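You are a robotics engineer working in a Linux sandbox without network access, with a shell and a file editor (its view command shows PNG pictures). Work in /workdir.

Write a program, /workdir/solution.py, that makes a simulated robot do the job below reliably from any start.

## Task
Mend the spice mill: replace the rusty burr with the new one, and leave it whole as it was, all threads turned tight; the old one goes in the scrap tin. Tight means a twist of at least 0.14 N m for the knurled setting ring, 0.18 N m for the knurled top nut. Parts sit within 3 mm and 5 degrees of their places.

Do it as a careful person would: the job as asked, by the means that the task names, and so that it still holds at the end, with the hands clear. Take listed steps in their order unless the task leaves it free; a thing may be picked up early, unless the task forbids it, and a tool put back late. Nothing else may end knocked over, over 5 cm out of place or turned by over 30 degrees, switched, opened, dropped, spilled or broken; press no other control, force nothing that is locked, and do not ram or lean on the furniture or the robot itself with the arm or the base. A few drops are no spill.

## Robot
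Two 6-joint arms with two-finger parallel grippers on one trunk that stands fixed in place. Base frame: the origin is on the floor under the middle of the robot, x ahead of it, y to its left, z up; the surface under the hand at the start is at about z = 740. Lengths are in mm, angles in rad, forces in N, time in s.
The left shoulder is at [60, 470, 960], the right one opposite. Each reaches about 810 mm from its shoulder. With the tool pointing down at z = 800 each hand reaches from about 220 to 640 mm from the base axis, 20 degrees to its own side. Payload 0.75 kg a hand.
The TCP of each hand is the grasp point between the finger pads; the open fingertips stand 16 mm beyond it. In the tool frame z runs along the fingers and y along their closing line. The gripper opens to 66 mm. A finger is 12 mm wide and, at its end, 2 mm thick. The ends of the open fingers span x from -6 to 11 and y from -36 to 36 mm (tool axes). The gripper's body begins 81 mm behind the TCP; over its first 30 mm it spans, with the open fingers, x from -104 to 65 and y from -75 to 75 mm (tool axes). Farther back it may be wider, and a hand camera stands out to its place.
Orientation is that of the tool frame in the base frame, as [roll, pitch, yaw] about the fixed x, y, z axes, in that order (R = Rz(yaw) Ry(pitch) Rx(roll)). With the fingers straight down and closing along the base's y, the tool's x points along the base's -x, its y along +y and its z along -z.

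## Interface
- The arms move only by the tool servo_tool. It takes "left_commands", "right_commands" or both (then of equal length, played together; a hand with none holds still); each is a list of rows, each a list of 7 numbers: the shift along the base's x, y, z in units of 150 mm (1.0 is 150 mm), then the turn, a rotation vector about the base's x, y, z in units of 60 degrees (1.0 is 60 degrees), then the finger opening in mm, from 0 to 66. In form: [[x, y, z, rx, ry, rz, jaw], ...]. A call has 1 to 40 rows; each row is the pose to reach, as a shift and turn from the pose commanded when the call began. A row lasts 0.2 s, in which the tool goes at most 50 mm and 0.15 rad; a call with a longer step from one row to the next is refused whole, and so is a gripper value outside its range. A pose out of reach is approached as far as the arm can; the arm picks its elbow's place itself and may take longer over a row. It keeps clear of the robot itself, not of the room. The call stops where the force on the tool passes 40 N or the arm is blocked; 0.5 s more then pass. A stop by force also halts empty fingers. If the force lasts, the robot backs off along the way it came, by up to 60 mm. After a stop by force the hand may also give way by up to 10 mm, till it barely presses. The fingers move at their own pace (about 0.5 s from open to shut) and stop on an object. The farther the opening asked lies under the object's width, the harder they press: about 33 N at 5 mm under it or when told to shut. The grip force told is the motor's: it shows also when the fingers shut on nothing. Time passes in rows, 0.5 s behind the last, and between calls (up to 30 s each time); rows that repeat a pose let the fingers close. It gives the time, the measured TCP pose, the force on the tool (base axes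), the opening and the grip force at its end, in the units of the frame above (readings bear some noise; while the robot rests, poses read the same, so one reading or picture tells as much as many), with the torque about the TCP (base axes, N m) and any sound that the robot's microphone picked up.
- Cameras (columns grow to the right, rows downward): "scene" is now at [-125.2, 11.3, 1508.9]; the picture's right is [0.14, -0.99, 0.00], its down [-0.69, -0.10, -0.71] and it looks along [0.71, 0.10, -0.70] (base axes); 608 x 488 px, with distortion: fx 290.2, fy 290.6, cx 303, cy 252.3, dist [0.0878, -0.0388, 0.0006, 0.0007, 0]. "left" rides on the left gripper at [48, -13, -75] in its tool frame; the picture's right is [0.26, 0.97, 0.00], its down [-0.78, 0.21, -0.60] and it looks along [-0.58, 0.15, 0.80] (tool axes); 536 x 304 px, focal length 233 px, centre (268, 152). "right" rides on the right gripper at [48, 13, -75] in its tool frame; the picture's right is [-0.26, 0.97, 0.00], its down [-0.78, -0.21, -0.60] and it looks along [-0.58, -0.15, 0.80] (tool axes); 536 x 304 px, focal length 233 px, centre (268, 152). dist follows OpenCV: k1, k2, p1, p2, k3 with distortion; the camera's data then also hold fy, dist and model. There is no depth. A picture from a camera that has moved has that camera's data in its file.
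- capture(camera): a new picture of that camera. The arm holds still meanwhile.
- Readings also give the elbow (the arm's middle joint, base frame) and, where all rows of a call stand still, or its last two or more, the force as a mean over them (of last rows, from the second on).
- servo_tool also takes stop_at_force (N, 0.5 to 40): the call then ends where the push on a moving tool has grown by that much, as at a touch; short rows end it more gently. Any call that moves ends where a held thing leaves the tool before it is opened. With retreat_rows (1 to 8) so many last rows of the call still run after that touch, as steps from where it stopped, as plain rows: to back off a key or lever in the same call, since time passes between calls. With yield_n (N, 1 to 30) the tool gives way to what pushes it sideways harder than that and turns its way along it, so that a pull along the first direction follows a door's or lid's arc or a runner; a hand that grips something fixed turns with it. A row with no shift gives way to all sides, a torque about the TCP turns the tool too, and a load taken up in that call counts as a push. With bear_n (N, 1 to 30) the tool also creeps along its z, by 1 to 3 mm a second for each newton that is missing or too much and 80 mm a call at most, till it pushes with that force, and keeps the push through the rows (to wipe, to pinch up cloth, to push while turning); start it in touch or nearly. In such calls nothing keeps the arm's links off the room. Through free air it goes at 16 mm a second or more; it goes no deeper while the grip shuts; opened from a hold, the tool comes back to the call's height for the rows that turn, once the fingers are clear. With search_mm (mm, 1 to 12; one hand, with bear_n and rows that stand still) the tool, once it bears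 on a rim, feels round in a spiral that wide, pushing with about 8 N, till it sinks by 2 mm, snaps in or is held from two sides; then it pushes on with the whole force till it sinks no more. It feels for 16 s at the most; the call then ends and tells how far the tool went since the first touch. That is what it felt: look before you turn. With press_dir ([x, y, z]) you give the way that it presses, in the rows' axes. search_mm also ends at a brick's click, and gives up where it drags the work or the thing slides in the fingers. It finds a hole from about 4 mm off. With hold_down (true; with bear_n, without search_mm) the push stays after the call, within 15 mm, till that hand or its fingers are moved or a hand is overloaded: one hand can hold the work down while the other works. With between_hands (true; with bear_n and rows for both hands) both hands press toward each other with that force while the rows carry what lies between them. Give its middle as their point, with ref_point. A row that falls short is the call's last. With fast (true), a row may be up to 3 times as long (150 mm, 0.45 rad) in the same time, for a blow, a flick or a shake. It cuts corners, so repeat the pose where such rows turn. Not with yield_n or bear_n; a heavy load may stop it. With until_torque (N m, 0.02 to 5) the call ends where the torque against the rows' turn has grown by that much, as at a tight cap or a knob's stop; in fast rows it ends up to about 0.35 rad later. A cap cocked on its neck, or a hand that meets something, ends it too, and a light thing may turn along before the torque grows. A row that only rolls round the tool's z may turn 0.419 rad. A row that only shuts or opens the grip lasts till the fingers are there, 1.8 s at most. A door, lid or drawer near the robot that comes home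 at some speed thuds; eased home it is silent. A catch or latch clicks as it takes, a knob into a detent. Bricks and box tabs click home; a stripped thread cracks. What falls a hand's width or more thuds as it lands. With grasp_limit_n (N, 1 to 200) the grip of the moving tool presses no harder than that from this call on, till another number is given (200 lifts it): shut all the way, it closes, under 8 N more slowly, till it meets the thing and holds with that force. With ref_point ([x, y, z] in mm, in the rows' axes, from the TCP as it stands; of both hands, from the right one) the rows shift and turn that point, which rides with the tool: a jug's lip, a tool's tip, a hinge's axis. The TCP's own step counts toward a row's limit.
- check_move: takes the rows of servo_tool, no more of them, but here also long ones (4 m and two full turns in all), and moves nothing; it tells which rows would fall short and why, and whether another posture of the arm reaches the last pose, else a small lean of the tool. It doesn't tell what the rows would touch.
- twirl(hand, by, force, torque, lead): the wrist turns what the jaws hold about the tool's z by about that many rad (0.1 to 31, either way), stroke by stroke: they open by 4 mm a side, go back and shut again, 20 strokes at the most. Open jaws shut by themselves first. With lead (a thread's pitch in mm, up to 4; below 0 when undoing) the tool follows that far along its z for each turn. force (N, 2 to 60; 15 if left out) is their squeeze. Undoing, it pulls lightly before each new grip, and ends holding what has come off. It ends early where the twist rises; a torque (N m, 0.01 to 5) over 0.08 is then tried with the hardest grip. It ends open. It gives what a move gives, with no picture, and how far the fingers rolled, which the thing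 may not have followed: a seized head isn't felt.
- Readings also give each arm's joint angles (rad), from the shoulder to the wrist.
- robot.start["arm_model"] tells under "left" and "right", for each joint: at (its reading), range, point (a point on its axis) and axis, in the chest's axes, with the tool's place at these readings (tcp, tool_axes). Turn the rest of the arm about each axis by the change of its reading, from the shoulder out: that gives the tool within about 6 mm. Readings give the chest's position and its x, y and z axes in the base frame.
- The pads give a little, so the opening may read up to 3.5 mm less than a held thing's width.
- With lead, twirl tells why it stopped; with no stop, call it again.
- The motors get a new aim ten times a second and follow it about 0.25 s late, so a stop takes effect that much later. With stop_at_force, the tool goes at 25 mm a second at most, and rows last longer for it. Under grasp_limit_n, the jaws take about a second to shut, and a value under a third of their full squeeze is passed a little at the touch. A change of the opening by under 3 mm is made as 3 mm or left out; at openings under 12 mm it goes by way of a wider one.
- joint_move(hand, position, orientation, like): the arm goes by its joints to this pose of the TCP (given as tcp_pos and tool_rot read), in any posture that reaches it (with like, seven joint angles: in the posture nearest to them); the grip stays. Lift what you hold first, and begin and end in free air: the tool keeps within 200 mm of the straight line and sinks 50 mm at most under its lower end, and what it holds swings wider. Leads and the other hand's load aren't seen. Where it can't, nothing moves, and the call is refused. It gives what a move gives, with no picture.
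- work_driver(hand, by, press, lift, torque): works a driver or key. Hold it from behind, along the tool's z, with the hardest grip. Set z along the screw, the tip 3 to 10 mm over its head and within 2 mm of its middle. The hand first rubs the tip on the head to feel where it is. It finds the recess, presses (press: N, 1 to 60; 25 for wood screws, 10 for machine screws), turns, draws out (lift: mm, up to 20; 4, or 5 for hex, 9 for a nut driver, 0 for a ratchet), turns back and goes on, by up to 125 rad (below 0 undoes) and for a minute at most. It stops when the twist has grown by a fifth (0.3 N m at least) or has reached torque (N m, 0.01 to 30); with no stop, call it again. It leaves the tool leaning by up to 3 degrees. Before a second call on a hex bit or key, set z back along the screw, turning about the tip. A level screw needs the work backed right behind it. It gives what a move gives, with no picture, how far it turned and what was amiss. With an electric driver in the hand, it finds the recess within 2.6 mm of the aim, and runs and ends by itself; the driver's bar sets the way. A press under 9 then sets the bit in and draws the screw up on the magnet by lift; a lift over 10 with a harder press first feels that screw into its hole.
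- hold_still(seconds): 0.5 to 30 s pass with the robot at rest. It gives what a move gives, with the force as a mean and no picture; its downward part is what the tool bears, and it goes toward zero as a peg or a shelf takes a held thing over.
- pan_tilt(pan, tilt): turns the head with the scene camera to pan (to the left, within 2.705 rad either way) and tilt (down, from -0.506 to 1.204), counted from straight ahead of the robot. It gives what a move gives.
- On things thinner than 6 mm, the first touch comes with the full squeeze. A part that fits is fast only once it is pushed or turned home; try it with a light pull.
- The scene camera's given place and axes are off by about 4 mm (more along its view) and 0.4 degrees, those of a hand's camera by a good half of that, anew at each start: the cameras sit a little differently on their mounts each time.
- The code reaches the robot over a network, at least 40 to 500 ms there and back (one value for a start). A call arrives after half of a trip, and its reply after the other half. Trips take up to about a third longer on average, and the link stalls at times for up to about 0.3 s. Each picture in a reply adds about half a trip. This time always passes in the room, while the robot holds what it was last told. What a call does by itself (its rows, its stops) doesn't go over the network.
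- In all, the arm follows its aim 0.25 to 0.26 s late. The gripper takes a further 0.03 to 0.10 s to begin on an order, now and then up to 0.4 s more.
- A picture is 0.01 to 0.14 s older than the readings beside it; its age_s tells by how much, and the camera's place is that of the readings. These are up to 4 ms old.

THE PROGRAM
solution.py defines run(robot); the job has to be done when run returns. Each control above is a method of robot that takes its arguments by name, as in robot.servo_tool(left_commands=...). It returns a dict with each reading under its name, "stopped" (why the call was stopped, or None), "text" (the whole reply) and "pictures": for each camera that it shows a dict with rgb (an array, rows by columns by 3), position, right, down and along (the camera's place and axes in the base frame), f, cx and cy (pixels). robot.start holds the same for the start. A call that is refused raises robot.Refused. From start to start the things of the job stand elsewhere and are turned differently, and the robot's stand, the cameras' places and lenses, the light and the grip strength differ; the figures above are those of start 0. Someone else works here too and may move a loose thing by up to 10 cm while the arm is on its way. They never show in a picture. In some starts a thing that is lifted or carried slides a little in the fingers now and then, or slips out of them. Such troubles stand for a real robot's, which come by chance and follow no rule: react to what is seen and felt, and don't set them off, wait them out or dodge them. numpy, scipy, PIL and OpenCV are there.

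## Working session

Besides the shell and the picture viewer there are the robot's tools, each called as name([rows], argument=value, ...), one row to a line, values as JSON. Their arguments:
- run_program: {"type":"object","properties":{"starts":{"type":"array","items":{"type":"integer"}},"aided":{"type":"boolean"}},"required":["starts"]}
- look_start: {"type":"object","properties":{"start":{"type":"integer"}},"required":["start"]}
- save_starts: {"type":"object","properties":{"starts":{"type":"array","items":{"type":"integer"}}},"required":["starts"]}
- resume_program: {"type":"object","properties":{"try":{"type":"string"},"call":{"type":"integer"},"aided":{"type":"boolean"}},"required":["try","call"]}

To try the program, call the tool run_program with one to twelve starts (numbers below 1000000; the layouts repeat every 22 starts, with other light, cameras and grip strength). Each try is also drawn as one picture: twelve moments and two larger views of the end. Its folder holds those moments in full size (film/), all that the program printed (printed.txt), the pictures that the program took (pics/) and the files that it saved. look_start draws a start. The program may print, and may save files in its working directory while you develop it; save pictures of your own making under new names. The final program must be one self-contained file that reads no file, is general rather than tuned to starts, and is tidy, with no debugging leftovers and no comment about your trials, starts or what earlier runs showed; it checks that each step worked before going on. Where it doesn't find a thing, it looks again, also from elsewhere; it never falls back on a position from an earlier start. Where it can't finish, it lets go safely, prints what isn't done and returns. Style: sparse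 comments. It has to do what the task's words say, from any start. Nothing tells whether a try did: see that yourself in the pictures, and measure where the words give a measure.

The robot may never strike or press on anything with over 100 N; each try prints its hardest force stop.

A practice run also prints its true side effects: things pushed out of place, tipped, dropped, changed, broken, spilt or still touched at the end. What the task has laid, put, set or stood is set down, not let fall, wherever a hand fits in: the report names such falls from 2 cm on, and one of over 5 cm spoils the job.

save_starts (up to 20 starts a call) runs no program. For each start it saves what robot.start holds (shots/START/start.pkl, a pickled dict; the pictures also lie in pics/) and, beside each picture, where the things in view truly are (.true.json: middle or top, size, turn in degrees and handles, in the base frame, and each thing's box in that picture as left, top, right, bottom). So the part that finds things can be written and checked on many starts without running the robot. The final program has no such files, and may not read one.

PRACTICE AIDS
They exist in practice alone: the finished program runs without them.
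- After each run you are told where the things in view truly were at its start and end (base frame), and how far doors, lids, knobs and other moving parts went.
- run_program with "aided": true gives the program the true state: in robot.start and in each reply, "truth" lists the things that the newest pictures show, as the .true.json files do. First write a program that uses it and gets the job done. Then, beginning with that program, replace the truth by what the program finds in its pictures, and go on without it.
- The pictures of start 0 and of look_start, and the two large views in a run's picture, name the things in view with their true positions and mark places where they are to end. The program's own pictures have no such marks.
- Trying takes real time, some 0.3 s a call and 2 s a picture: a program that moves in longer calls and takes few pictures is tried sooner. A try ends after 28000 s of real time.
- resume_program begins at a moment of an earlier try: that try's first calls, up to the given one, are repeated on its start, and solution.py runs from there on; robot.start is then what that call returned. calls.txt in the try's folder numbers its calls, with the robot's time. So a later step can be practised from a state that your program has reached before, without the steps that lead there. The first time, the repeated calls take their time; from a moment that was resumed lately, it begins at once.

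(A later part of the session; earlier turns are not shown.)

```bash
cd /workdir/src; cat things.py arm.py
```

```text
from vision import *

# Heights above the table: the spindle's two steps and its tip, and the floor of the tray and the tin.
FLATS, SHOULDER, TIP, FLOOR = 150, 161, 172, 4


def lathe(*points):
    return 0, points


def tray_shape(length, width, height, taper, material, *extras):
    """An open box; its round corners are left out."""
    x, y = length / 2, width / 2
    walls = [(taper - x, x - taper, taper - y, y - taper, 0, FLOOR), (-x, 3 - x, -y, y, FLOOR, height),
             (x - 3, x, -y, y, FLOOR, height), (-x, x, -y, 3 - y, FLOOR, height), (-x, x, y - 3, y, FLOOR, height)]
    corners = [(u - 5, u + 5, v - 5, v + 5, 0, height + 1, UNKNOWN) for u in (4 - x, x - 4) for v in (4 - y, y - 4)]
    return Shape(boxes=[(*wall, material) for wall in walls] + corners + list(extras))


def burr_shape(face, neck, cone):
    return Shape([lathe((0, 0, cone), (23, 0, cone), (23, 3, cone), (18.9, 12, cone), (12.5, 20, cone), (10.1, 20, neck),
                        (10.1, 34, face), (5.2, 34, BLACK), (5.2, 0, BLACK))])


def ring_shape(side, bore):
    return Shape([lathe((5.4, 0, side), (17.7, 0, side), (17.7, 12, BRASS), (5.4, 12, bore), (5.4, 0, bore))])


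def nut_shape(side):
    return Shape([lathe((0, 0, side), (13, 0, side), (13, 11.9, STEEL), (10, 16.5, STEEL), (6.5, 18, STEEL),
                        (0, 18.5, STEEL))])


def crank_shape(face, side, low=0):
    knob = (-80, ((6, low + 4, UNKNOWN), (12, low + 12, UNKNOWN), (12, 31, UNKNOWN), (0, 34, UNKNOWN)))
    return Shape([lathe((0, 0, side), (10.8, 0, side), (10.8, 10.8, face), (6, 10.8, UNKNOWN), (0, 10.8, UNKNOWN)), knob],
                 [(-87, -8, -6.3, 6.3, low, 3.8, face)])


def body_shape():
    return Shape([lathe((66, 0, GREEN), (66, 5.9, GREEN), (57, 12, GREEN), (43, 22, GREEN), (37, 36, GREEN),
                        (37, 58, GREEN), (42.2, 65, GREEN), (42.2, 68.3, GREEN), (32.2, 73, GREEN), (32.2, 87.2, GREEN),
                        (31.2, 88.3, GREEN), (27.5, 88.3, STEEL), (24.7, 88.3, BLACK), (24.7, 70, BLACK),
                        (5, 70, UNKNOWN), (5, SHOULDER, UNKNOWN), (3, SHOULDER, UNKNOWN), (3, TIP, UNKNOWN),
                        (0, TIP, UNKNOWN))], [(-13, 13, -70, -36, 14, 34, UNKNOWN)])


def hopper_shape():
    bowl = lathe((33, 7, CREAM), (33, 0, CREAM), (37.7, 0, CREAM), (39.8, 16, CREAM), (46.3, 28, CREAM),
                 (50.5, 38, CREAM), (51.3, 53.2, GREEN), (52, 54.5, GREEN), (51, 56, GREEN), (49.5, 54.4, CREAM),
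                 (45, 36, CREAM), (33, 16, CREAM), (26.6, 9.6, CREAM), (26.6, 7, CREAM), (33, 7, CREAM))
    boss = lathe((0, 43, GREEN), (11.7, 43, GREEN), (11.7, 56, GREEN), (6, 56, UNKNOWN), (0, 56, UNKNOWN))
    return Shape([bowl, boss], [(9, 49, -6.4, 6.4, 44, 55, GREEN), (-49, -9, -6.4, 6.4, 44, 55, GREEN)])


@dataclass(eq=False)
class Thing:
    name: str
    shape: Shape
    height: float
    radius: float
    period: float = 0       # the turn after which it looks the same; 0 if it is round
    middle: float = 0       # x of its middle, from its axis
    inside: np.ndarray = 0  # half the length and width of its floor
    fitted: Shape = None    # its looks on the mill, where bright metal mirrors other things
    seat: float = 0         # height of its foot on the mill
    bore: float = 0         # height of its bore's mouth above its foot
    grip: float = 0         # height of the TCP above its foot
    width: float = 0        # between the fingers
    berth: float = 0        # room that the hand needs between it and the rest of the mill
    lean: float = 0
    pitch: float = 0
    thread: float = 0
    torque: float = 0


def burr(name, shape):
    return Thing(name, shape, 34, 23, seat=70, grip=39, width=19.5, berth=150, lean=0.2)


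MILL = Thing('mill', body_shape(), 179.5, 66, 2 * np.pi)
TRAY = Thing('tray', tray_shape(100, 100, 12, 3, TAN), 34, 70, np.pi / 2, inside=np.array([47, 47]))
TIN = Thing('scrap tin', tray_shape(120, 110, 30, 1, RED, (-36, 36, -55.3, -55, 4, 27, CREAM)), 34, 80, 2 * np.pi,
            inside=np.array([57, 52]))
OLD_BURR = burr('rusty burr', burr_shape(RUST, RUST, RUST))
NEW_BURR = burr('new burr', burr_shape(STEEL, WOOD, UNKNOWN))
HOPPER = Thing('hopper', hopper_shape(), 56, 52, np.pi, seat=82, bore=43, grip=50, width=22.6, berth=160)
RING = Thing('setting ring', ring_shape(RUST, BLACK), 12, 18, fitted=ring_shape(BRASS, UNKNOWN), seat=138, grip=19,
             width=34.7, berth=180, pitch=1.5, thread=5, torque=0.14)
CRANK = Thing('crank', crank_shape(SLATE, BLACK), 34, 52, 2 * np.pi, middle=-40, seat=150, grip=20.5, width=22, berth=180)
NUT = Thing('top nut', nut_shape(RUST), 18.5, 13, fitted=nut_shape(STEEL), seat=161, grip=18.5, width=24.6, berth=210,
            pitch=1, thread=6.3, torque=0.18)
HANDOVER = Thing('spot for handing over', Shape(), 0, 23)
DROOPING_CRANK = crank_shape(UNKNOWN, UNKNOWN, low=-16)
from things import *

DOWN = np.diag([-1.0, 1, -1])
OPEN, FINGERTIP, TRANSIT = 66, 16, TABLE + 202
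ROW_UNITS = np.r_[[150] * 3, [np.pi / 3] * 3]
JOINTS = [0, 1, 3, 4, 5, 6]
FINGER = np.array([(10.5, 0, 15.5), (10.5, 2, 15.5), (-2, 0, 16), (25, 60, -42), (23, 18, -33), (-30, 1, -80),
                   (-30, 60, -80), (22, 1, -60)])

# How far each joint trails its aim: by weight, by sliding friction, and before it breaks loose.
SAG = np.array([0, -0.0225, -0.012, 0.003, 0.0045, 0])
DRAG = np.array([0.0035, 0.0135, 0.008, 0.001, 0.0015, 0.005])
STICK = np.array([0.009, 0.020, 0.014, 0.006, 0.007, 0.012])
TRIMS = [3], [4], [3, 4], [3, 4, 5], [0, 3, 4], [1, 3, 4], [2, 3, 4], [0, 1, 3, 4, 5], [0, 2, 3, 4, 5], list(range(6))

# Unknown errors of the readings: the arm's base, its joints' zeros, the camera's mount, the flex under load.
ERROR_SPREAD = np.r_[[4] * 3, [0.008] * 3, [0.04] * 6, [3] * 3, [0.005] * 3, [0.015] * 2]
ERROR_DRIFT = np.r_[[0.5] * 3, [0.001] * 3, [0.001] * 6, [0.03] * 3, [0.0001] * 3, [0.001] * 2]


class Link:
    """Passes calls to the robot and keeps the arms' readings up to date."""

    def __init__(self, robot):
        self.robot, self.last, self.arms = robot, robot.start, []

    def call(self, name, **arguments):
        try:
            reply = getattr(self.robot, name)(**arguments)
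        except self.robot.Refused as refusal:
            raise Trouble(f'the robot refused a call ({refusal})') from refusal
        if 'left_tcp_pos' in reply:
            self.last = reply
            for arm in self.arms:
                arm.update()
        return reply

    def capture(self, camera):
        return Picture(self.call('capture', camera=camera)['pictures'][camera])


class Arm:
    """One arm: its chain, the errors of its readings, and moves that allow for its soft joints."""

    def __init__(self, link, side):
        self.link, self.side = link, side
        model, chest = link.robot.start['arm_model'][side], np.array(link.last['chest position'])
        self.home, self.limits, self.axes = (np.array(model[key])[JOINTS] for key in ('at', 'range', 'axis'))
        self.points, self.end = np.array(model['point'])[JOINTS] + chest, framed(model['tcp'] + chest, model['tool_axes'])
        self.signs = np.r_[[1] * 5, -np.sign(self.axes[5] @ self.end[:3, 2])]  # a positive roll undoes a thread
        self.home, self.axes = self.home * self.signs, unit(self.axes) * self.signs[:, None]
        self.errors, self.doubt = 0 * ERROR_SPREAD, np.diag(ERROR_SPREAD ** 2)
        self.jaw, self.held, self.grip, self.lean = OPEN, None, None, 0.0
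        self.update()
        self.aim = self.aim_for(self.q)
        self.mount = inv(self.read) @ Picture(link.robot.start['pictures'][side]).camera
        link.arms.append(self)

    def reading(self, name):
        return np.array(self.link.last[f'{self.side}_{name}'])

    def update(self):
        roll, pitch, yaw = self.reading('tool_rot')
        self.read = pose(self.reading('tcp_pos'), rot((0, 0, yaw)) @ rot((0, pitch, 0)) @ rot((roll, 0, 0)))
        self.q = self.solve(self.read, self.reading('joint angles')[JOINTS] * self.signs, stay=3e3)

    def chain(self, q):
        """The nominal tool pose, and each joint's axis and a point on it."""
        T, axes, points = np.eye(4), [], []
        for axis, point, angle in zip(self.axes, self.points, q - self.home):
            axes.append(T[:3, :3] @ axis)
            points.append(apply(T, point))
            R = rot(axis * angle)
            T = T @ pose(point - R @ point, R)
        return T @ self.end, np.array(axes), np.array(points)

    def nominal(self, q):
        return self.chain(q)[0]

    def solve(self, goal, q, stay=0.01):
        scale, start = np.array([1, 1, 1, 200, 200, 200]), q
        for _ in range(30):
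            T, axes, points = self.chain(q)
            J = np.c_[np.cross(axes, T[:3, 3] - points), axes] * scale
            step = np.linalg.solve(J @ J.T + (stay + 30) * np.eye(6), J @ (gap(T, goal) * scale) + stay * (start - q))
            q = q + step * 0.3 / max(abs(step).max(), 0.3)
            q[2] = max(q[2], 0.06)
            if abs(step).max() < 1e-5:
                break
        return q

    def levers(self, q):
        """Level distances of the wrist from the shoulder and the elbow, in half metres."""
        T, _, points = self.chain(q)
        return norm((apply(T, (0, 0, -200)) - points[1:3])[:, :2], axis=1) / 500

    def offsets(self, q, errors):
        return errors[6:12] + np.r_[0, errors[18:] * (self.levers(q) - (1, 0.5)), 0, 0, 0]

    def forward(self, q, errors=None):
        errors = self.errors if errors is None else errors
        return twist(errors[:6]) @ self.nominal(q + self.offsets(q, errors))

    def inverse(self, goal, q):
        for _ in range(2):
            offsets = self.offsets(q, self.errors)
            q = self.solve(inv(twist(self.errors[:6])) @ goal, q + offsets) - offsets
        return q

    @property
    def tool(self):
        return self.forward(self.q)

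    @property
    def lens(self):
        return self.mount @ twist(self.errors[12:18])

    def camera(self, q, errors):
        return self.forward(q, errors) @ self.mount @ twist(errors[12:18])

    def learn_height(self, tip, z):
        """Takes in that the tool's point tip is now at this height."""
        J = jacobian(lambda errors: apply(self.forward(self.q, errors), tip), self.errors)[2]
        gain = self.doubt @ J / (J @ self.doubt @ J + 0.3 ** 2)
        self.errors = self.errors + gain * (z - apply(self.tool, tip)[2])
        self.doubt = self.doubt - np.outer(gain, J @ self.doubt)

    def bearing(self, point):
        return np.arctan2(point[1] - self.points[0, 1], point[0] - self.points[0, 0])

    def stance(self, point, lean=0.0, roll=0.0, tip=(0, 0, 0)):
        """Joint angles that put the tool's point tip there, leaning outward as nearly as asked as the arm allows."""
        bearing = self.bearing(point)
        for _ in range(20):
            R = rot((0, 0, bearing)) @ rot((0, -lean, 0)) @ rot((0, 0, roll)) @ DOWN
            goal = pose(point - R @ tip, R)
            q = self.inverse(goal, np.array([bearing * self.axes[0, 2], 0.4, 1.3, 0, 1.4, roll]))
            spare = np.minimum(q - self.limits[:, 0], self.limits[:, 1] - q)
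            if norm(gap(self.forward(q), goal)[:3]) > 0.5 or spare.min() < 0.04 or q[2] < 0.25:
                lean += 0.05
            elif q[4] < 0.35:  # a nearly straight wrist makes its other two joints swing
                lean -= 0.05
            else:
                return q
        raise Trouble(f'the {self.side} arm does not reach {np.round(point)}')

    def lean_of(self, q):
        return np.arccos(np.clip(-self.forward(q)[2, 2], -1, 1))

    def raised(self, q, dz):
        return self.inverse(moved(self.forward(q), dz=dz), q)

    def look(self):
        pic = self.link.capture(self.side)
        pic.q = self.solve(pic.camera @ inv(self.mount), self.q, stay=3e3)
        pic.camera = self.camera(pic.q, self.errors)
        finger = FINGER + (0, self.reading('opening') / 2 + 0.8 * bool(self.held), 0)
        for side in (1, -1):
            corners = np.maximum(apply(inv(self.lens), finger * (1, side, 1)), (-np.inf, -np.inf, 5))
            cv2.fillConvexPoly(pic.hidden, cv2.convexHull(np.int32(np.round(pic.project(corners)))), 1)
        pic.hidden = cv2.dilate(pic.hidden, np.ones((7, 7), np.uint8))
        return pic

    def load(self, q):
        return np.array([1, 0.15 + 0.85 * self.levers(q)[0], 1, 1, 1, 1])

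    def aim_for(self, q, way=0):
        return q + (SAG + way * DRAG) * self.load(q)

    def anchor(self):
        """A joint move on the spot, after which the commanded pose is known exactly."""
        aim = self.aim_for(self.q)
        T = self.nominal(aim)
        angles = np.array([np.arctan2(T[2, 1], T[2, 2]), -np.arcsin(T[2, 0]), yaw_of(T)])
        self.link.call('joint_move', hand=self.side, position=T[:3, 3].tolist(), orientation=angles.tolist(),
                       like=self.reading('joint angles').tolist())
        self.aim = aim

    def send(self, aims, jaw=None, **options):
        """Sends joint aims as rows and then sets the fingers; tells whether none of the options' stops came."""
        steps = []
        for last, aim in zip([self.aim] + aims, aims):
            way = gap(self.nominal(last), self.nominal(aim))
            parts = int(max(norm(way[:3]) / 44, norm(way[3:]) / (0.14 if np.any(aim[:5] != last[:5]) else 0.39))) + 1
            steps += [(step, self.jaw) for step in np.linspace(last, aim, parts + 1)[1:]]
        if jaw not in (None, self.jaw):
            steps.append((aims[-1], jaw))
        while steps:
            now, steps, origin = steps[:40], steps[40:], self.nominal(self.aim)
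            rows = [(gap(origin, self.nominal(aim)) / ROW_UNITS).tolist() + [float(width)] for aim, width in now]
            self.reply = reply = self.link.call('servo_tool', **{f'{self.side}_commands': rows}, **options)
            (self.aim, self.jaw), stop = now[-1], reply['stopped']
            if stop or 'bear_n' in options or 'out of reach' in reply['text']:
                self.anchor()
            if self.has_dropped():
                raise Trouble(f'the {self.held.name} left the fingers')
            if stop and not options:
                raise Trouble(f'the {self.side} arm was stopped ({stop})')
            if stop:
                return False
        return True

    def has_dropped(self):
        return self.held and self.reading('opening') < self.held.width - 7

    def relax(self, jaw=None):
        """Takes the strain off the joints, then sets the fingers."""
        self.send([self.aim_for(self.q)], jaw)

    def let_go(self, jaw):
        self.held = None
        self.relax(jaw)

    def roll(self, angle, step=0.38, **options):
        angles = np.linspace(self.aim[5], angle, int(abs(angle - self.aim[5]) / step) + 2)[1:]
        return self.send([np.r_[self.aim[:5], angle] for angle in angles], **options)

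    def go(self, goal, speed=160, jaw=None):
        """Moves in a straight line, each joint aimed beyond by its sag and its friction."""
        ends = np.array([self.q, goal])
        start, end = (self.forward(np.r_[q[:5], 0]) for q in ends)
        way, spin = gap(start, end), goal[5] - self.q[5]
        count = int(max(norm(way[:3]) / (speed * 0.2), (norm(way[3:]) + abs(spin)) / 0.13)) + 1
        path, aims, plain = [self.q], [], np.r_[self.q[:5], 0]
        for share in np.linspace(0, 1, count + 1)[1:]:
            plain = self.inverse(pose(start[:3, 3] + way[:3] * share, rot(way[3:] * share) @ start[:3, :3]), plain)
            path.append(plain + np.r_[[0] * 5, ends[0, 5] + spin * share])
            aims.append(self.aim_for(path[-1], np.clip((path[-1] - path[-2]) / 0.002, -1, 1)))
        self.send(aims + aims[-1:], jaw)

    def meets(self, goal, speed=25):
        """Goes down to the goal; tells whether something holds the tool back."""
        self.go(goal, speed)
        lag = self.tool[2, 3] - self.forward(goal)[2, 3]
        return lag > 0.5 and lag + self.reading('ft_force')[2] > 9

    def lower(self, goal, depth):
        """Goes to the goal and on down in small steps, till something bears the tool."""
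        return any(self.meets(self.raised(goal, -dz)) for dz in np.arange(0, depth, 3.5))

    def overhead(self, q, level):
        """The stance above q in which the fingers and their load stay above the level."""
        x, y, z = self.forward(q)[:3, 3]
        level += self.held.grip if self.held else FINGERTIP
        return q if z > level - 4 else self.stance((x, y, level), self.lean_of(q) - 0.02, np.clip(q[5], -2.9, 2.9))

    def rise(self, level=TRANSIT):
        above = self.overhead(self.q, level)
        if above is not self.q:
            self.go(above)

    def travel(self, goal, level=TRANSIT, jaw=None):
        """Goes up to the level, across, and down to the goal."""
        self.rise(level)
        above = self.overhead(goal, level)
        if abs(above[5] - self.q[5]) > 1.5 and not self.held:
            self.roll(above[5])
        self.go(above, 200, jaw)
        if above is not goal:
            self.go(goal, 120)

    def settle(self, goal, tip=(0, 0, 0), across=1.0, along=1.5):
        """Brings the tool's point tip to its place, moving as few of the sticky big joints as will do."""
        target, scale = self.forward(goal) @ pose(tip), 1 / np.array([across, across, along, 0.015, 0.015, 0.025])

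        def miss(q):
            return gap(self.forward(q) @ pose(tip), target) * scale

        extra = np.zeros(6)
        for patience in 1, 1, 1.2, 1.5, 2, 2.5:
            left = miss(self.q)
            if abs(left).max() < patience:
                break
            J = -jacobian(miss, self.q)
            for joints in TRIMS:
                step = np.zeros(6)
                step[joints] = np.linalg.lstsq(J[:, joints], left, rcond=None)[0]
                if abs(left - J @ step).max() < 0.8:
                    break
            wanted, sense = goal if len(joints) == 6 else self.q + step, np.sign(step)
            aim = self.aim_for(wanted, sense) + extra
            kick = sense * np.maximum((STICK - DRAG) * self.load(self.q) - abs(step), 0)
            self.send([aim + kick, aim, aim])
            extra += abs(sense) * 0.35 * np.clip(wanted - self.q, -0.008, 0.008)


class Survey:
    """Sights of one thing at rest, from which its place and the errors of the arm's readings are fitted together."""

    def __init__(self, arm, place, spread):
        self.arm, self.origin, self.sights, self.misfit = arm, place, [], 0
        self.x = self.prior = np.r_[arm.errors, np.zeros(6)]
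        self.doubt = block_diag(arm.doubt + np.diag(ERROR_DRIFT ** 2), np.diag(np.square(spread)))
        self.root = np.linalg.cholesky(inv(self.doubt)).T

    @property
    def place(self):
        return self.origin @ twist(self.x[-6:])

    def seen(self, q, x):
        return inv(self.arm.camera(q, x[:-6])) @ self.origin @ twist(x[-6:])

    def expect(self, q):
        """The thing's pose in the camera's frame, and the covariance of its twist."""
        T = self.seen(q, self.x)
        J = jacobian(lambda x: untwist(inv(T) @ self.seen(q, x)), self.x)
        return T, J @ self.doubt @ J.T + self.wobble(T)

    @staticmethod
    def wobble(T):
        shift = block_diag(T[:3, :3].T, T[:3, :3].T)
        shift[:3, 3:] = -T[:3, :3].T @ np.cross(np.eye(3), T[:3, 3])
        return shift @ np.diag(np.r_[[0.5] * 3, [0.0025] * 3] ** 2) @ shift.T + np.diag([0] * 5 + [0.02 ** 2])

    def add(self, q, fit):
        """Takes the sight in, unless it contradicts what is known."""
        weight = np.linalg.cholesky(inv(inv(fit.info + 1e-4 * np.eye(6)) + self.wobble(fit.pose))).T
        sights, x = self.sights + [(q, inv(fit.pose), weight)], self.x

        def misses(x):
            out = [weight @ untwist(back @ self.seen(q, x)) for q, back, weight in sights]
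            return np.concatenate(out + [self.root @ (x - self.prior)])

        for _ in range(3):
            J = jacobian(misses, x)
            x = x - np.linalg.solve(J.T @ J, J.T @ misses(x))
        misfit = np.sum(misses(x) ** 2)
        if misfit > self.misfit + 100:
            return False
        self.sights, self.x, self.doubt, self.misfit = sights, x, inv(J.T @ J), misfit
        self.arm.errors, self.arm.doubt = x[:-6], self.doubt[:-6, :-6]
        return True
```

```bash
cd /workdir/src; cat bench.py
```

```text
from arm import *

HERE, FAR_LEAN = np.eye(4), 0.4

# Views as lean, roll and the TCP's distance above the thing.
CLOSE_VIEWS = (0.1, -1.1, 55), (0.1, 1.1, 55)
ROUND_VIEWS = ((0.3, 0, 170), (0.25, 0, 70), (0.1, -1.4, 60), (0.1, -2.8, 60), (0.65, -1.0, 90), (0.65, 0.9, 90),
               (0.1, 2.4, 60), (0.1, 1.1, 55))


class Bench:
    """What is where, and the looks that tell."""

    def __init__(self, robot):
        self.link = Link(robot)
        self.left, self.right = Arm(self.link, 'left'), Arm(self.link, 'right')
        self.places = {}
        self.mounted = {part: upright(0, 0, part.seat) for part in (OLD_BURR, HOPPER, RING, CRANK, NUT)}

    def looks(self, part):
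        clamped = NUT in self.mounted and self.mounted[NUT][2, 3] == NUT.seat
        return DROOPING_CRANK if part is CRANK and not clamped else part.fitted or part.shape

    def model(self, thing, without=None):
        parts = [part for part in self.mounted if part is not without] if thing is MILL else []
        return [(thing.shape, HERE)] + [(self.looks(part), self.mounted[part]) for part in parts]

    def lies_in(self, T, box, margin=0):
        return box in self.places and np.all(abs(apply(inv(self.places[box]), T[:3, 3])[:2]) < box.inside - margin)

    def note(self, thing, T):
        """Records that the thing stands upright under T, on the table or in the tray or the tin."""
        boxed = thing.width and (self.lies_in(T, TRAY) or self.lies_in(T, TIN))
        self.places[thing] = upright(T[0, 3], T[1, 3], TABLE + FLOOR * bool(boxed), yaw_of(T))

    def others(self, pic, thing, arm=None):
        """The rest of what is known to be near the camera's view, in its frame."""
        view = inv(pic.camera)
        others = [entry for other, T in self.places.items() if other is not thing and other not in self.mounted
                  and other is not (arm and arm.held) for entry in placed(self.model(other), view @ T)]
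        if arm and arm.held not in (None, thing):
            others.append((arm.held.shape, inv(arm.lens) @ arm.grip))
        return others

    def rest(self, *arms):
        for arm in arms:
            goal = arm.stance(arm.points[0] * (1, 1, 0) + (280, 70, TABLE + 310))
            if norm(gap(arm.tool, arm.forward(goal))[:3]) > 30:
                arm.travel(goal)

    def scene_search(self, thing):
        """Looks for the thing all over the table with the head's camera."""
        self.rest(self.left, self.right)
        for pan, tilt in (None, None), (-0.25, 0.85), (0.35, 0.85):
            if pan:
                self.link.call('pan_tilt', pan=pan, tilt=tilt)
            pic = self.link.capture('scene')
            fit = best_fit(pic, self.model(thing), upright(540, 60, TABLE), np.diag([8, 8, .1, .001, .001, .3]) ** 2,
                           400, thing.period / 2, self.others(pic, thing), (3, 2, 2))
            if fit and fit.likeness > 0.5:
                return self.note(thing, pic.camera @ fit.pose)
        raise Trouble(f'the {thing.name} is not to be seen')

    def view(self, arm, thing, place, lean, roll, distance):
        goal = arm.stance(place[:3, 3] + (0, 0, thing.height), lean, roll, (12 - 0.48 * distance, 0, distance))
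        near = apart(arm.tool, place) < 110 and thing is not MILL
        arm.travel(goal, TABLE + 45 if near else TRANSIT, None if arm.held else OPEN)
        return arm.look()

    def sight(self, survey, thing, pic):
        T, spread = survey.expect(pic.q)
        radius, swing = 3 * np.sqrt(np.diag(spread)[[0, 5]]) + (2, 0)
        fit = best_fit(pic, self.model(thing), pic.camera @ T, 4 * spread, radius, min(swing, thing.period / 2),
                       self.others(pic, thing, survey.arm))
        return bool(fit and fit.likeness > 0.4 and survey.add(pic.q, fit))

    def hand_search(self, arm, thing):
        """Looks round the thing's last known place with the hand's camera."""
        last = self.places[thing]
        for roll in np.array([0, 1, -1]) * (2.1 if last[0, 3] < 590 else 0.9):
            pic = self.view(arm, thing, last, 0.2, roll, 230 - thing.height / 2)
            fit = best_fit(pic, self.model(thing), last, np.diag([5, 5, 3, .02, .02, .2]) ** 2, 150, thing.period / 2,
                           self.others(pic, thing))
            if fit and fit.likeness > 0.45:
                return self.note(thing, pic.camera @ fit.pose)
        self.scene_search(thing)

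    def locate(self, arm, thing, views, drift=6.0, swing=0.02):
        """Measures the thing's place from the views, searching for it if need be, and returns the pictures."""
        for search in self.hand_search, self.hand_search, None:
            survey = Survey(arm, self.places[thing], (drift, drift, 0.3, 0.001, 0.001, swing))
            pics, spare = [], (len(views) - 2) // 3
            for view in views:
                pic = self.view(arm, thing, survey.place, *view)
                pics += [pic] * self.sight(survey, thing, pic)
                spare -= pic not in pics
                if spare < 0 and pic not in pics:
                    break
            else:
                self.note(thing, survey.place)
                for pic in pics:
                    pic.camera = arm.camera(pic.q, arm.errors)
                return pics
            if search:
                search(arm, thing)
                drift, swing = 10, 0.3
        raise Trouble(f'the {thing.name} could not be measured')

    def measure(self, part, pics, heights, spread, yaws=(0,), shape=None):
        """The likeliest pose of a part on the spindle in the mill's frame, and its likeness."""
        results = []
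        for height, yaw in ((height, yaw) for height in heights for yaw in yaws):
            start, fits = upright(0, 0, height, yaw), []
            for pic in pics:
                mill = inv(pic.camera) @ self.places[MILL]
                fit = refine(pic, [(shape or part.fitted or part.shape, HERE)], mill @ start, np.diag(spread) ** 2,
                             placed(self.model(MILL, without=part), mill))
                if fit:
                    fits.append(np.r_[fit.likeness, untwist(inv(mill @ start) @ fit.pose)])
            if fits:
                mean = np.mean(fits, 0)
                results.append((mean[0], start @ twist(mean[1:])))
        return max(results, key=lambda result: result[0], default=(0, HERE))

    def check_grip(self, arm, pic):
        """Sees how the held part sits in the fingers."""
        part, axes = arm.held, block_diag(arm.grip[:3, :3], arm.grip[:3, :3])
        spread = axes.T @ np.diag([1, 0.3, 0.7, 0.01, 0.02, 0.1 * bool(part.period) + 0.001]) ** 2 @ axes
        shape = part.fitted if part.fitted and apart(arm.tool, self.places[MILL]) < 40 else part.shape
        best = 0.3, arm.grip
        for dx, dz in (0, 0), (-3, 0), (3, 0), (0, 4), (0, 8):
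            fit = refine(pic, [(shape, HERE)], inv(arm.lens) @ moved(arm.grip, dx, 0, dz), spread,
                         self.others(pic, part, arm), reaches=(4, 3, 2))
            if fit:
                score = fit.likeness - 0.03 * norm(gap(arm.grip, arm.lens @ fit.pose)[:3])
                best = max(best, (score, arm.lens @ fit.pose), key=lambda entry: entry[0])
        arm.grip = best[1]

    def free_spot(self, part, arms, yaw=0.0):
        """A place on the bare table, near the mill, that the arms reach; yaw counts from the first arm's bearing."""
        middles, room = bare_table(self.link.capture('scene'))
        yaws = yaw + arms[0].bearing(middles.T)
        feet = middles - part.middle * np.c_[np.cos(yaws), np.sin(yaws), 0 * yaws]
        for other, T in self.places.items():
            if other is not part and other not in self.mounted:
                room = np.minimum(room, norm(middles - apply(T, (other.middle, 0, 0)), axis=1) - other.radius)
        to_mill = norm(feet - self.places[MILL][:3, 3], axis=1)
        cost = to_mill + 3 * np.maximum(part.radius + 65 - room, 0) + 10 * np.maximum(part.berth - to_mill, 0)
        for arm in arms:
            reach = norm((feet - arm.points[0])[:, :2], axis=1)
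            farthest = 545 + 290 * (FAR_LEAN if arm is self.right else part.lean)
            cost += 10 * abs(reach - np.clip(reach, 320, farthest))
        cost[(room < part.radius + 25) | (middles[:, 0] < 275 + part.radius)] = np.inf
        best = cost.argmin()
        if cost[best] > 900:
            raise Trouble(f'there is no room for the {part.name}')
        return upright(*feet[best], yaws[best])
```

```bash
cd /workdir/src; cat job.py; cat build.py devtail.py
```

```text
from bench import *

STROKE, SLACK, ATTEMPTS = 2.7, 19, 5


class Job(Bench):
    def __init__(self, robot):
        super().__init__(robot)
        self.lost = []

    def steps(self):
        steps = [('find the mill, the tray and the tin', self.overview), ('find the new burr', self.find_spare),
                 ('measure the mill', self.measure_mill)]
        steps += [(f'take off the {part.name}', self.take_off, part) for part in (NUT, CRANK, RING, HOPPER, OLD_BURR)]
        steps += [('put the rusty burr in the scrap tin', self.scrap), ('fetch the new burr', self.fetch)]
        steps += [(f'fit the {part.name}', self.put_on, part) for part in (NEW_BURR, HOPPER, RING, CRANK, NUT)]
        return steps + [('set the crank straight', self.straighten)]

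    def overview(self):
        for thing in MILL, TRAY, TIN:
            self.scene_search(thing)

    def find_spare(self):
        self.locate(self.right, TRAY, ROUND_VIEWS, swing=0.15)
        self.note(NEW_BURR, self.places[TRAY])
        self.locate(self.right, NEW_BURR, CLOSE_VIEWS)
        self.touch(self.right, self.places[NEW_BURR][:3, 3], OPEN)
        self.rest(self.right)

    def measure_mill(self):
        self.locate(self.left, MILL, ROUND_VIEWS, swing=1.1)
        self.places[HANDOVER] = self.free_spot(OLD_BURR, (self.left, self.right))
        self.touch(self.left, self.on_mill(MILL.height)[:3, 3], 0)

    def touch(self, arm, point, jaw):
        """Touches a surface of known height with the fingertips, to learn how far they are from the camera."""
        tip = np.array([4, 0, FINGERTIP])
        above = arm.stance(point + (0, 0, 14), 0, 0, tip)
        arm.travel(above, point[2] + 50, jaw)
        arm.settle(above, tip, across=1.5, along=4)
        if not arm.lower(arm.raised(above, -12), 18) or abs(apply(arm.tool, tip)[2] - point[2]) > 11:
            raise Trouble('the fingertips did not touch where they should')
        arm.learn_height(tip, point[2])
        arm.go(arm.raised(above, 35), 80, OPEN)

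    # Gripping and letting go

    def roll_for(self, arm, part, place, back=None):
        """The wrist's roll for gripping a part, such that it can also be held at the pose back."""
        if not part.period:
            return 0.0
        rolls = np.array([[wrap(yaw_of(T) + flip - arm.bearing(T[:3, 3])) for T in (place, place if back is None else back)]
                          for flip in (0, np.pi)])
        return rolls[abs(rolls).max(1).argmin(), 0]

    def gripping(self, arm, part, place, roll, lean=None):
        pads = (1 if part.pitch else 2.5, 0, 10)
        return arm.stance(apply(place, (0, 0, part.grip - 10)), part.lean if lean is None else lean, roll, pads)

    def holding(self, arm, place, roll=None):
        """The stance that holds the part upright at the place, turned like it unless a roll is given."""
        mouth = (0, 0, arm.held.bore)
        if roll is None:
            turn = yaw_of(arm.tool @ arm.grip) - arm.bearing((arm.tool @ arm.grip)[:3, 3]) - arm.q[5]
            roll = wrap(yaw_of(place) - arm.bearing(place[:3, 3]) - turn) if arm.held.period else 0.0
        return arm.stance(apply(place, mouth), arm.lean, np.clip(roll, -2.95, 2.95), apply(arm.grip, mouth))

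    def shut_on(self, arm, part, place, goal):
        """Grips the part, trying higher if the fingers meet something wider and lower if they miss it."""
        for _ in range(3):
            arm.settle(goal, (0, 0, 10))
            if norm(gap(arm.tool, arm.forward(goal))[:3]) > 7:
                raise Trouble(f'the fingers did not get round the {part.name}')
            arm.relax(jaw=0)
            excess = arm.reading('opening') - part.width
            if abs(excess) < 3:
                arm.held, arm.grip, arm.lean = part, inv(arm.tool) @ place, arm.lean_of(goal)
                arm.grip[1, 3] = 0
                return
            arm.let_go(part.width + SLACK)
            goal = arm.raised(goal, 3 * np.sign(excess))
        raise Trouble(f'the fingers missed the {part.name}')

    def grasp(self, arm, part, place, roll, lean=None):
        goal = self.gripping(arm, part, place, roll, lean)
        arm.travel(arm.raised(goal, 6), TRANSIT if part in self.mounted else place[2, 3] + part.height + 25,
                   part.width + SLACK)
        arm.go(goal, 30)
        self.shut_on(arm, part, place, goal)

    def release(self, arm):
        arm.let_go(arm.held.width + SLACK)

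    def pick(self, arm, part, lean=None):
        self.rest(*(other for other in self.link.arms if other is not arm))
        roll = self.roll_for(arm, part, self.places[part], self.places[MILL])
        self.locate(arm, part, ((0.1, roll, 200), (0.1, roll, 45)), drift=8, swing=0.08)
        self.grasp(arm, part, self.places[part], self.roll_for(arm, part, self.places[part], self.places[MILL]), lean)
        arm.rise()

    def set_down(self, arm, place):
        part = arm.held
        arm.travel(self.holding(arm, moved(place, dz=22)))
        self.check_grip(arm, arm.look())
        if not arm.lower(self.holding(arm, moved(place, dz=-2)), 16) or abs(self.height(arm) + TABLE - place[2, 3]) > 10:
            raise Trouble(f'the {part.name} did not come to rest where it should')
        self.note(part, arm.tool @ arm.grip)
        self.release(arm)
        self.locate(arm, part, ((arm.lean, arm.q[5], 45),), drift=3, swing=0.05)

    def lay_aside(self, arm):
        part, T = arm.held, arm.tool @ arm.grip
        arms = [arm]
        if part in (OLD_BURR, NEW_BURR):
            self.places.pop(HANDOVER, None)
            arms = self.link.arms
        self.set_down(arm, self.free_spot(part, arms, yaw_of(T) - arm.bearing(T[:3, 3])))

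    # Taking the mill apart

    def on_mill(self, height):
        return moved(self.places[MILL], dz=height)

    def height(self, arm):
        return (arm.tool @ arm.grip)[2, 3] - TABLE

    def regrip(self, part, roll):
        self.release(self.left)
        self.left.roll(roll)
        place = self.places[MILL] @ self.mounted[part]
        self.shut_on(self.left, part, place, self.gripping(self.left, part, place, roll))

    def wound(self, part, angle):
        """Records that the part was turned on its thread by this angle; tells whether it is at the top."""
        top = part.seat + part.thread
        height = np.clip(self.mounted[part][2, 3] + part.pitch * angle / 2 / np.pi, part.seat, top)
        self.mounted[part] = upright(0, 0, height)
        return height == top

    def comes_loose(self):
        """Pulls lightly at the held part, and lets up if it stays."""
        arm = self.left
        z = arm.tool[2, 3]
        for pull in 7, 11:
            arm.go(arm.raised(arm.q, z + pull - arm.tool[2, 3]), 20)
            if arm.tool[2, 3] > z + 4:
                return True
            if arm.reading('ft_force')[2] < -6:
                break
        arm.relax()
        return False

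    def unscrew(self, part):
        self.grasp(self.left, part, self.places[MILL] @ self.mounted[part], -STROKE)
        for _ in range(16):
            self.left.roll(STROKE)
            if self.wound(part, 2 * STROKE) and self.comes_loose():
                return
            self.regrip(part, -STROKE)
        raise Trouble(f'the {part.name} does not come loose')

    def lift_off(self):
        arm = self.left
        arm.go(self.holding(arm, self.on_mill(TIP - arm.held.bore + 10), arm.q[5]), 70)
        del self.mounted[arm.held]
        arm.rise()

    def take_off(self, part):
        arm = self.left
        if part in self.mounted:
            self.locate(arm, MILL, CLOSE_VIEWS[::-1], drift=3)
            if part.pitch:
                self.unscrew(part)
            else:
                place = self.places[MILL] @ self.mounted[part]
                self.grasp(arm, part, place, self.roll_for(arm, part, place))
            self.lift_off()
            self.lay_aside(arm)

    # The burrs

    def scrap(self):
        arm = self.right
        self.scene_search(TIN)
        self.locate(arm, TIN, ((FAR_LEAN, 0, 190), (FAR_LEAN, 0, 90)), drift=10, swing=0.15)
        self.pick(arm, OLD_BURR, arm.lean_of(self.gripping(arm, OLD_BURR, self.places[TIN], 0, FAR_LEAN)))
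        self.set_down(arm, moved(self.places[TIN], dz=FLOOR))
        self.locate(arm, TIN, ((FAR_LEAN, 0, 90),), drift=4, swing=0.05)
        if not self.lies_in(self.places[OLD_BURR], TIN, 15):
            raise Trouble('the rusty burr is not in the tin')

    def fetch(self):
        self.locate(self.right, TRAY, ((0.25, 0, 170),), drift=6, swing=0.05)
        self.pick(self.right, NEW_BURR, FAR_LEAN)
        self.lay_aside(self.right)
        self.rest(self.right)
        self.locate(self.left, MILL, CLOSE_VIEWS, drift=3)

    # Putting the mill together

    def over_spindle(self, height):
        return self.holding(self.left, self.on_mill(height), STROKE if self.left.held.pitch else None)

    def line_up(self, part):
        """Brings the held part's bore just over the spindle's tip."""
        arm, entry = self.left, TIP - part.bore
        arm.travel(self.over_spindle(entry + 30))
        pic = arm.look()
        self.check_grip(arm, pic)
        survey = Survey(arm, self.places[MILL], (2, 2, 0.3, 0.001, 0.001, 0.004))
        if self.sight(survey, MILL, pic):
            self.note(MILL, survey.place)
        else:
            self.locate(arm, MILL, CLOSE_VIEWS, drift=3)
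            arm.travel(self.over_spindle(entry + 30))
        arm.go(self.over_spindle(entry + 6), 60)
        arm.settle(self.over_spindle(entry + 6), apply(arm.grip, (0, 0, part.bore)), across=0.8, along=2.5)

    def feel(self):
        """Lets the arm feel for the hole; tells whether the part sank."""
        arm = self.left
        arm.send([arm.aim] * 3, bear_n=6, search_mm=4, press_dir=[0, 0, -1])
        return 'sank' in arm.reply['text']

    def slide_down(self, part):
        """Lowers the part past the spindle's steps, till it is pressed lightly on its seat or its thread."""
        arm, rest = self.left, part.seat + part.thread
        self.mounted[part] = upright(0, 0, rest)
        past = [step - part.bore - 7 for step in (TIP, SHOULDER, FLATS) if step - part.bore - 7 > rest]
        for height in past + [rest - 3, rest - 6, rest - 9, rest - 9]:
            if height < self.height(arm) and arm.meets(self.over_spindle(height), 20 if height > 100 else 40):
                if self.height(arm) < rest + 2:
                    return
                if not self.feel():
                    break
        if abs(self.height(arm) - rest) > 4.5:
            raise Trouble(f'the {part.name} does not go down the spindle')
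        arm.lower(arm.raised(arm.q, -4), 8)

    def catch_thread(self, part):
        arm = self.left
        for _ in range(2):
            arm.roll(-STROKE, 0.3)
            if not self.comes_loose():
                return
            arm.roll(STROKE)
            arm.lower(self.over_spindle(part.seat + part.thread), 8)
            self.feel()
            arm.lower(arm.raised(arm.q, -4), 8)
        raise Trouble(f'the {part.name} does not catch its thread')

    def screw_down(self, part):
        arm, free, turned_from = self.left, [], STROKE
        for _ in range(16):
            self.wound(part, arm.q[5] - turned_from)
            if arm.q[5] < -1.2:
                self.regrip(part, STROKE)
            turned_from = arm.q[5]
            if arm.roll(-STROKE, 0.3, until_torque=0.1):
                free.append(float(arm.reading('torque')[2]))
            elif self.tighten(part, np.clip(np.mean(free or [0.07]), 0.04, 0.1)):
                self.wound(part, arm.q[5] - turned_from)
                return
        raise Trouble(f'the {part.name} does not get tight')

    def tighten(self, part, friction):
        """Turns on in small steps till the twist is safely over what is asked."""
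        arm, twists = self.left, [0]
        if arm.q[5] < -1.2:
            self.regrip(part, STROKE)
        for _ in range(12):
            arm.roll(arm.aim[5] - 0.11)
            twists.append(arm.reading('torque')[2] - friction)
            if np.mean(twists[-2:]) > part.torque + 0.07:
                return True
        return np.mean(sorted(twists)[-3:]) > part.torque + 0.02

    def put_on(self, part):
        arm = self.left
        self.take_off(part)
        self.pick(arm, part)
        if arm.lean > 2.5 * part.lean + 0.03:
            raise Trouble(f'the {part.name} lay too far away for an upright grip')
        self.line_up(part)
        self.slide_down(part)
        if part.pitch:
            self.catch_thread(part)
            self.screw_down(part)
        self.release(arm)
        self.mounted[part] = upright(0, 0, part.seat)
        pics = self.locate(arm, MILL, CLOSE_VIEWS, drift=3)
        likeness, T = self.measure(part, pics, (part.seat, part.seat + 6), (0.5, 0.5, 4, 0.02, 0.02, 0.05))

    def straighten(self):
        arm = self.left
        for _ in range(4):
            pics = self.locate(arm, MILL, CLOSE_VIEWS, drift=3, swing=0.002)
            _, T = self.measure(CRANK, pics, (CRANK.seat,), (0.3, 0.3, 0.5, 0.005, 0.005, 0.08), (-0.08, 0, 0.08))
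            if abs(yaw_of(T)) < 0.035:
                return
            knob = self.on_mill(CRANK.seat) @ upright(0, 0, 0, -0.2 * yaw_of(T)) @ pose((-80, 0, 24))
            goal = arm.stance(knob[:3, 3], 0, self.roll_for(arm, CRANK, knob), (2.5, 0, 10))
            arm.travel(goal, jaw=52)
            arm.settle(goal, (0, 0, 10))
            arm.relax(jaw=0)
            arm.let_go(52)

    # When a step fails

    def find(self, arm, part):
        """Looks for a part that fell: on the spindle if it fell near it, else on the table."""
        if arm is self.left and apart(self.places[part], self.places[MILL]) < 60:
            pics = [self.view(arm, MILL, self.places[MILL], *view) for view in CLOSE_VIEWS]
            heights = [h for h in (FLATS - part.bore, SHOULDER - part.bore) if h > part.seat + part.thread]
            likeness, T = self.measure(part, pics, heights + [part.seat + part.thread], (0.5, 0.5, 4, 0.05, 0.05, 0.1))
            if likeness > 0.4:
                self.mounted[part] = upright(0, 0, T[2, 3], yaw_of(T))
                return
        self.hand_search(arm, part)
        self.locate(arm, part, ((0.1, 0, 120),), drift=8, swing=0.2)

    def free_hand(self, arm):
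        """Sets down what the hand holds, or leaves it on the mill, and goes up."""
        part = arm.held
        if arm.has_dropped():
            self.mounted.pop(part, None)
            self.note(part, arm.tool @ arm.grip)
            self.lost.append((arm, part))
        elif part and (part not in self.mounted or self.comes_loose()):
            if part in self.mounted:
                self.lift_off()
            self.lay_aside(arm)
        arm.let_go(min(OPEN, arm.reading('opening') + SLACK))
        arm.rise()

    def recover(self):
        for arm in self.link.arms:
            self.free_hand(arm)
        while self.lost:
            self.find(*self.lost[-1])
            self.lost.pop()

    def attempt(self, name, step, *arguments):
        for failures in range(ATTEMPTS):
            try:
                if failures:
                    self.recover()
                step(*arguments)
                return True
            except (Trouble, np.linalg.LinAlgError) as trouble:
                print(f'Trying to {name}: {trouble}.')
        return False

    def withdraw(self):
        for arm in self.link.arms:
            with suppress(Trouble):
                self.free_hand(arm)
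            with suppress(Trouble):
                if arm.held and not arm.has_dropped():
                    arm.lower(arm.q, 300)
                arm.let_go(OPEN)
                self.rest(arm)

    def work(self):
        steps = self.steps()
        while steps and self.attempt(*steps[0]):
            steps.pop(0)
        self.withdraw()
        print('Not done: ' + '; '.join(step[0] for step in steps) + '.' if steps else 'The mill is mended.')


def run(robot):
    Job(robot).work()
import re,sys
ORDER=['geometry','vision','things','arm','bench','job']
def source():
    out=[]
    for name in ORDER:
        t=open(f'/workdir/src/{name}.py').read()
        if name!='geometry':
            t=re.sub(r'^from \w+ import \*\n','',t,count=1)
        out.append(t.strip('\n'))
    text=out[0]
    for t in out[1:]: text+='\n\n\n'+t
    return text+'\n'
if __name__=='__main__':
    text=source()
    if len(sys.argv)>1:
        text+='\n\n'+open('/workdir/src/devtail.py').read()
        for a in sys.argv[2:]: text+='\n'+a+'\n'
    open('/workdir/solution.py','w').write(text)
    compile(text,'solution.py','exec'); print(len(text.split('\n')),'lines')
# ---------------- dev tail ----------------
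import pickle, time, io, traceback, os, sys
np.set_printoptions(precision=2, suppress=True, linewidth=200)
RESUME = None
LOUD = ('PRINT', 'FOUND', 'ERROR')
_print = print
STOP = None
THINGS = {t.name: t for t in list(globals().values()) if isinstance(t, Thing)}
TRUE = {'mill': 'spice mill body', 'tray': 'spare part tray', 'scrap tin': 'scrap tin', 'rusty burr': 'rusty burr', 'new burr': 'new burr',
        'hopper': 'mill hopper', 'setting ring': 'knurled setting ring', 'crank': 'mill crank', 'top nut': 'knurled top nut'}
class D:
    n = 0; truth = {}; fits = []; log = None; job = None; t0 = time.time(); depth = 0
def say(*a):
    line = ' '.join(map(str, ('#%d %.0fs' % (D.n, D.job.link.last['time'] if D.job else 0), *a)))
    print(line, file=D.out, flush=True); print('  *', line, file=D.log)
    if any(k in line for k in LOUD): _print(line[:130])
def tr(thing):
    t = D.truth.get(TRUE.get(thing.name))
    if not t: return ''
    n, t = t
    c = t.get('centre') or t.get('top')
    return 'TRUE#%d %s foot %s yaw %s tilt %s' % (n, c[:2], t.get('foot_top_z', [0])[0], t['yaw'], t.get('tilt'))
def fmt(T): return '[%.1f %.1f %.1f] yaw %.1f tilt %.1f' % (*T[:3, 3], np.degrees(yaw_of(T)), np.degrees(tilt_of(T)))
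CLASSES = {c.__name__: c for c in list(globals().values()) if isinstance(c, type) and c.__module__ == Thing.__module__}
class P(pickle.Pickler):
    def persistent_id(s, o):
        if isinstance(o, Thing): return ('thing', o.name)
        if isinstance(o, type) and o.__name__ in CLASSES and CLASSES[o.__name__] is o: return ('class', o.__name__)
        if o is getattr(D, 'robot', D): return ('robot', '')
class U(pickle.Unpickler):
    def persistent_load(s, k): return {'thing': THINGS.get(k[1]), 'class': CLASSES.get(k[1]), 'robot': getattr(D, 'robot', None)}[k[0]]
def snap(tag):
    last = D.job.link.last
    D.job.link.last = {k: v for k, v in last.items() if k != 'pictures'}
    for a in D.job.link.arms: getattr(a, 'reply', {}).pop('pictures', None)
    with open('snap_%04d_%s.pkl' % (D.n, tag), 'wb') as f: P(f).dump((D.n, D.job))
    D.job.link.last = last
def wrap_method(cls, name, after=None, before=None):
    if not hasattr(cls, name): return
    inner = getattr(cls, name)
    def outer(self, *a, **k):
        if before: before(self, *a, **k)
        r = inner(self, *a, **k)
        if after: after(self, r, *a, **k)
        return r
    setattr(cls, name, outer)
def after_call(self, r, name, **kw):
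    D.n += 1
    for t in r.get('truth', []) if name == 'capture' else []: D.truth[t['name']] = (D.n, t)
    L = self.last
    rows = kw.get('left_commands') or kw.get('right_commands') or []
    side = 'right' if 'right_commands' in kw or kw.get('hand') == 'right' or kw.get('camera') == 'right' else 'left'
    arm = [a for a in self.arms if a.side == side]
    opts = {k: v for k, v in kw.items() if 'commands' not in k and k not in ('position', 'orientation', 'like')}
    extra = [l for l in r['text'].split('\n') if l and name != 'capture' and not any(l.startswith(k) for k in ('time', 'left_', 'right_', 'chest', 'head pan', 'left joints allow', 'right joints allow'))]
    if arm:
        a = arm[0]
        print(D.n, '%.1f' % L['time'], name[:5], side[0], len(rows), opts or '', 'p', a.tool[:3, 3].round(1), 'j6 %.2f' % a.q[5], 'F', a.reading('ft_force'), 'Tz', a.reading('torque')[2], 'o', a.reading('opening'), *extra, file=D.log, flush=True)
    for l in extra:
        if any(k in l.lower() for k in ('sound', 'left the tool', 'thud', 'crack', 'blocked', 'force on', 'reach')): say('>', l[:200])
wrap_method(Link, 'call', after_call)
def after_look(self, pic): pic.n = D.n
wrap_method(Arm, 'look', after_look)
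_refine = refine
def after_scene(self, r, thing): say('scene', thing.name, fmt(self.places[thing]), tr(thing))
wrap_method(Bench, 'scene_search', after_scene)
wrap_method(Bench, 'hand_search', lambda self, r, arm, thing: say('hand search', thing.name, fmt(self.places[thing]), tr(thing)))
wrap_method(Bench, 'locate', lambda self, r, arm, thing, *a, **k: say('located', thing.name, fmt(self.places[thing]), tr(thing)))
_best = best_fit
def best_fit(pic, model, T, spread, radius, swing, others=(), *a, **k):
    t0 = time.process_time(); fit = _best(pic, model, T, spread, radius, swing, others, *a, **k)
    D.fits.append((D.n, pic.camera, None if not fit else (fit.pose, fit.likeness), [(s.bands, s.boxes, at) for s, at in model], [(s.bands, s.boxes, at) for s, at in others]))
    print('    fit', 'r %.0f swing %.2f cpu %.1f' % (radius, swing, time.process_time() - t0), fit and ('like %.2f share %.2f n %d' % (fit.likeness, fit.share, fit.count), fmt(pic.camera @ fit.pose)), file=D.log, flush=True)
    D.fit = fit
    return fit
def after_sight(self, r, survey, thing, pic):
    if survey.arm.held and r: say('held sight', thing.name, 'like %.2f' % D.fit.likeness, fmt(survey.place))
    if not r: say('NOT sighted', thing.name, D.fit and 'like %.2f' % D.fit.likeness)
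    print('    sight', r, 'misfit %.1f' % survey.misfit, file=D.log)
wrap_method(Bench, 'sight', after_sight)
def before_grip(self, arm, pic, *a, **k):
    D.grip = arm.grip.copy(); tones, pic.tones = pic.tones, None
    self.pic = pic; snap('grip'); del self.pic; pic.tones = tones
wrap_method(Bench, 'check_grip', lambda self, r, arm, *a, **k: say('grip', arm.held and arm.held.name, 'shift', arm.grip[:3, 3] - D.grip[:3, 3], 'turn', np.degrees(gap(D.grip, arm.grip)[3:]), 'now', fmt(arm.tool @ arm.grip), arm.held and tr(arm.held)), before_grip)
wrap_method(Bench, 'measure', lambda self, r, part, *a, **k: say('measure', part.name, 'like %.2f' % r[0], fmt(r[1]), tr(part)))
wrap_method(Bench, 'free_spot', lambda self, r, part, *a, **k: say('spot', part.name, fmt(r)))
wrap_method(Job, 'shut_on', lambda self, r, arm, part, place, goal: print('    shut miss', gap(arm.tool, arm.forward(goal))[:3], file=D.log))
wrap_method(Job, 'slide_down', lambda self, r, part: say('slid down', part.name, 'height error %.1f' % (self.height(self.left) - part.seat - part.thread), 'F', self.left.reading('ft_force')))
wrap_method(Job, 'feel', lambda self, r: say('feel', r, 'height %.1f' % self.height(self.left)), lambda self: say('blocked at %.1f' % self.height(self.left)))
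wrap_method(Job, 'screw_down', lambda self, r, part: say('screwed', part.name, 'left %.1f' % (self.mounted[part][2, 3] - part.seat)))
wrap_method(Job, 'find', lambda self, r, arm, part: say('FOUND', part.name, 'on mill' if part in self.mounted else 'on table', tr(part)), None)
def print(*a, **k):
    if k or not D.job: return _print(*a, **k)
    say('PRINT', *a)
    if sys.exc_info()[0]: traceback.print_exc(file=D.log)
    if len(D.job.link.last) and 'Trying' in a[0]: snap('fail%02d' % D.step)
wrap_method(Job, 'tighten', lambda self, r, part, *a: say('tighten', part.name, r, a))
wrap_method(Job, 'comes_loose', lambda self, r, *a: say('loose', r))
def before_learn(self, tip, z): D.e = self.errors.copy(); say('touch', self.side, 'error %.1f' % (apply(self.tool, tip)[2] - z), 'F', self.reading('ft_force'), 'lag %.1f' % (self.tool[2, 3] - self.forward(self.aim - SAG * self.load(self.q))[2, 3]))
wrap_method(Arm, 'learn_height', lambda self, r, tip, z: say('   mount', self.errors[12:15], 'was', D.e[12:15]), before_learn)
D.moves = []
def before_send(self, aims, *a, **k): D.before = (self.q.copy(), self.aim.copy(), SAG)
def after_send(self, r, aims, jaw=None, **k):
    D.moves.append(dict(n=D.n, side=self.side, q0=D.before[0], aim0=D.before[1], sag=D.before[2], aims=np.array(aims), q=self.q.copy(), load=self.load(self.q), by=sys._getframe(2).f_code.co_name,
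                        free=sys._getframe(2).f_locals.get('free'), qr=self.reading('joint angles')[JOINTS] * self.signs, read=self.read, t=self.link.last['time'], text=self.reply['text'], held=self.held and self.held.name, opts=k, F=self.reading('ft_force'), jaw=jaw))
wrap_method(Arm, 'send', after_send, before_send)
_steps = Job.steps
def steps(self):
    def wrapped(i, step):
        def f(*a):
            if STOP is not None and i >= STOP: raise SystemExit
            D.step = i; snap('step%02d' % i); say('== step', i, step.__name__, *[getattr(x, 'name', x) for x in a], 'wall %.0f' % (time.time() - D.t0))
            print('== step', i, file=D.log)
            return step(*a)
        return f
    return [(name, wrapped(i, step), *a) for i, (name, step, *a) in enumerate(_steps(self))][D.first:]
Job.steps = steps
def run(robot):
    D.robot, D.log, D.out = robot, open('log.txt', 'w'), open('out.txt', 'w')
    D.first = 0
    try:
        if RESUME:
            D.n, D.job = U(open(RESUME, 'rb')).load(); D.first = D.step = int(RESUME[-6:-4])
            if 'fail' in RESUME: D.job.recover()
        else:
            D.job = Job(robot)
        D.job.work()
    except SystemExit:
        pass
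    except Exception:
        traceback.print_exc(file=D.out); say('ERROR', traceback.format_exc().strip().split('\n')[-1])
    say('end, wall %.0f' % (time.time() - D.t0))
    pickle.dump(D.fits, open('fits.pkl', 'wb')); pickle.dump(D.moves, open('moves.pkl', 'wb'))
```

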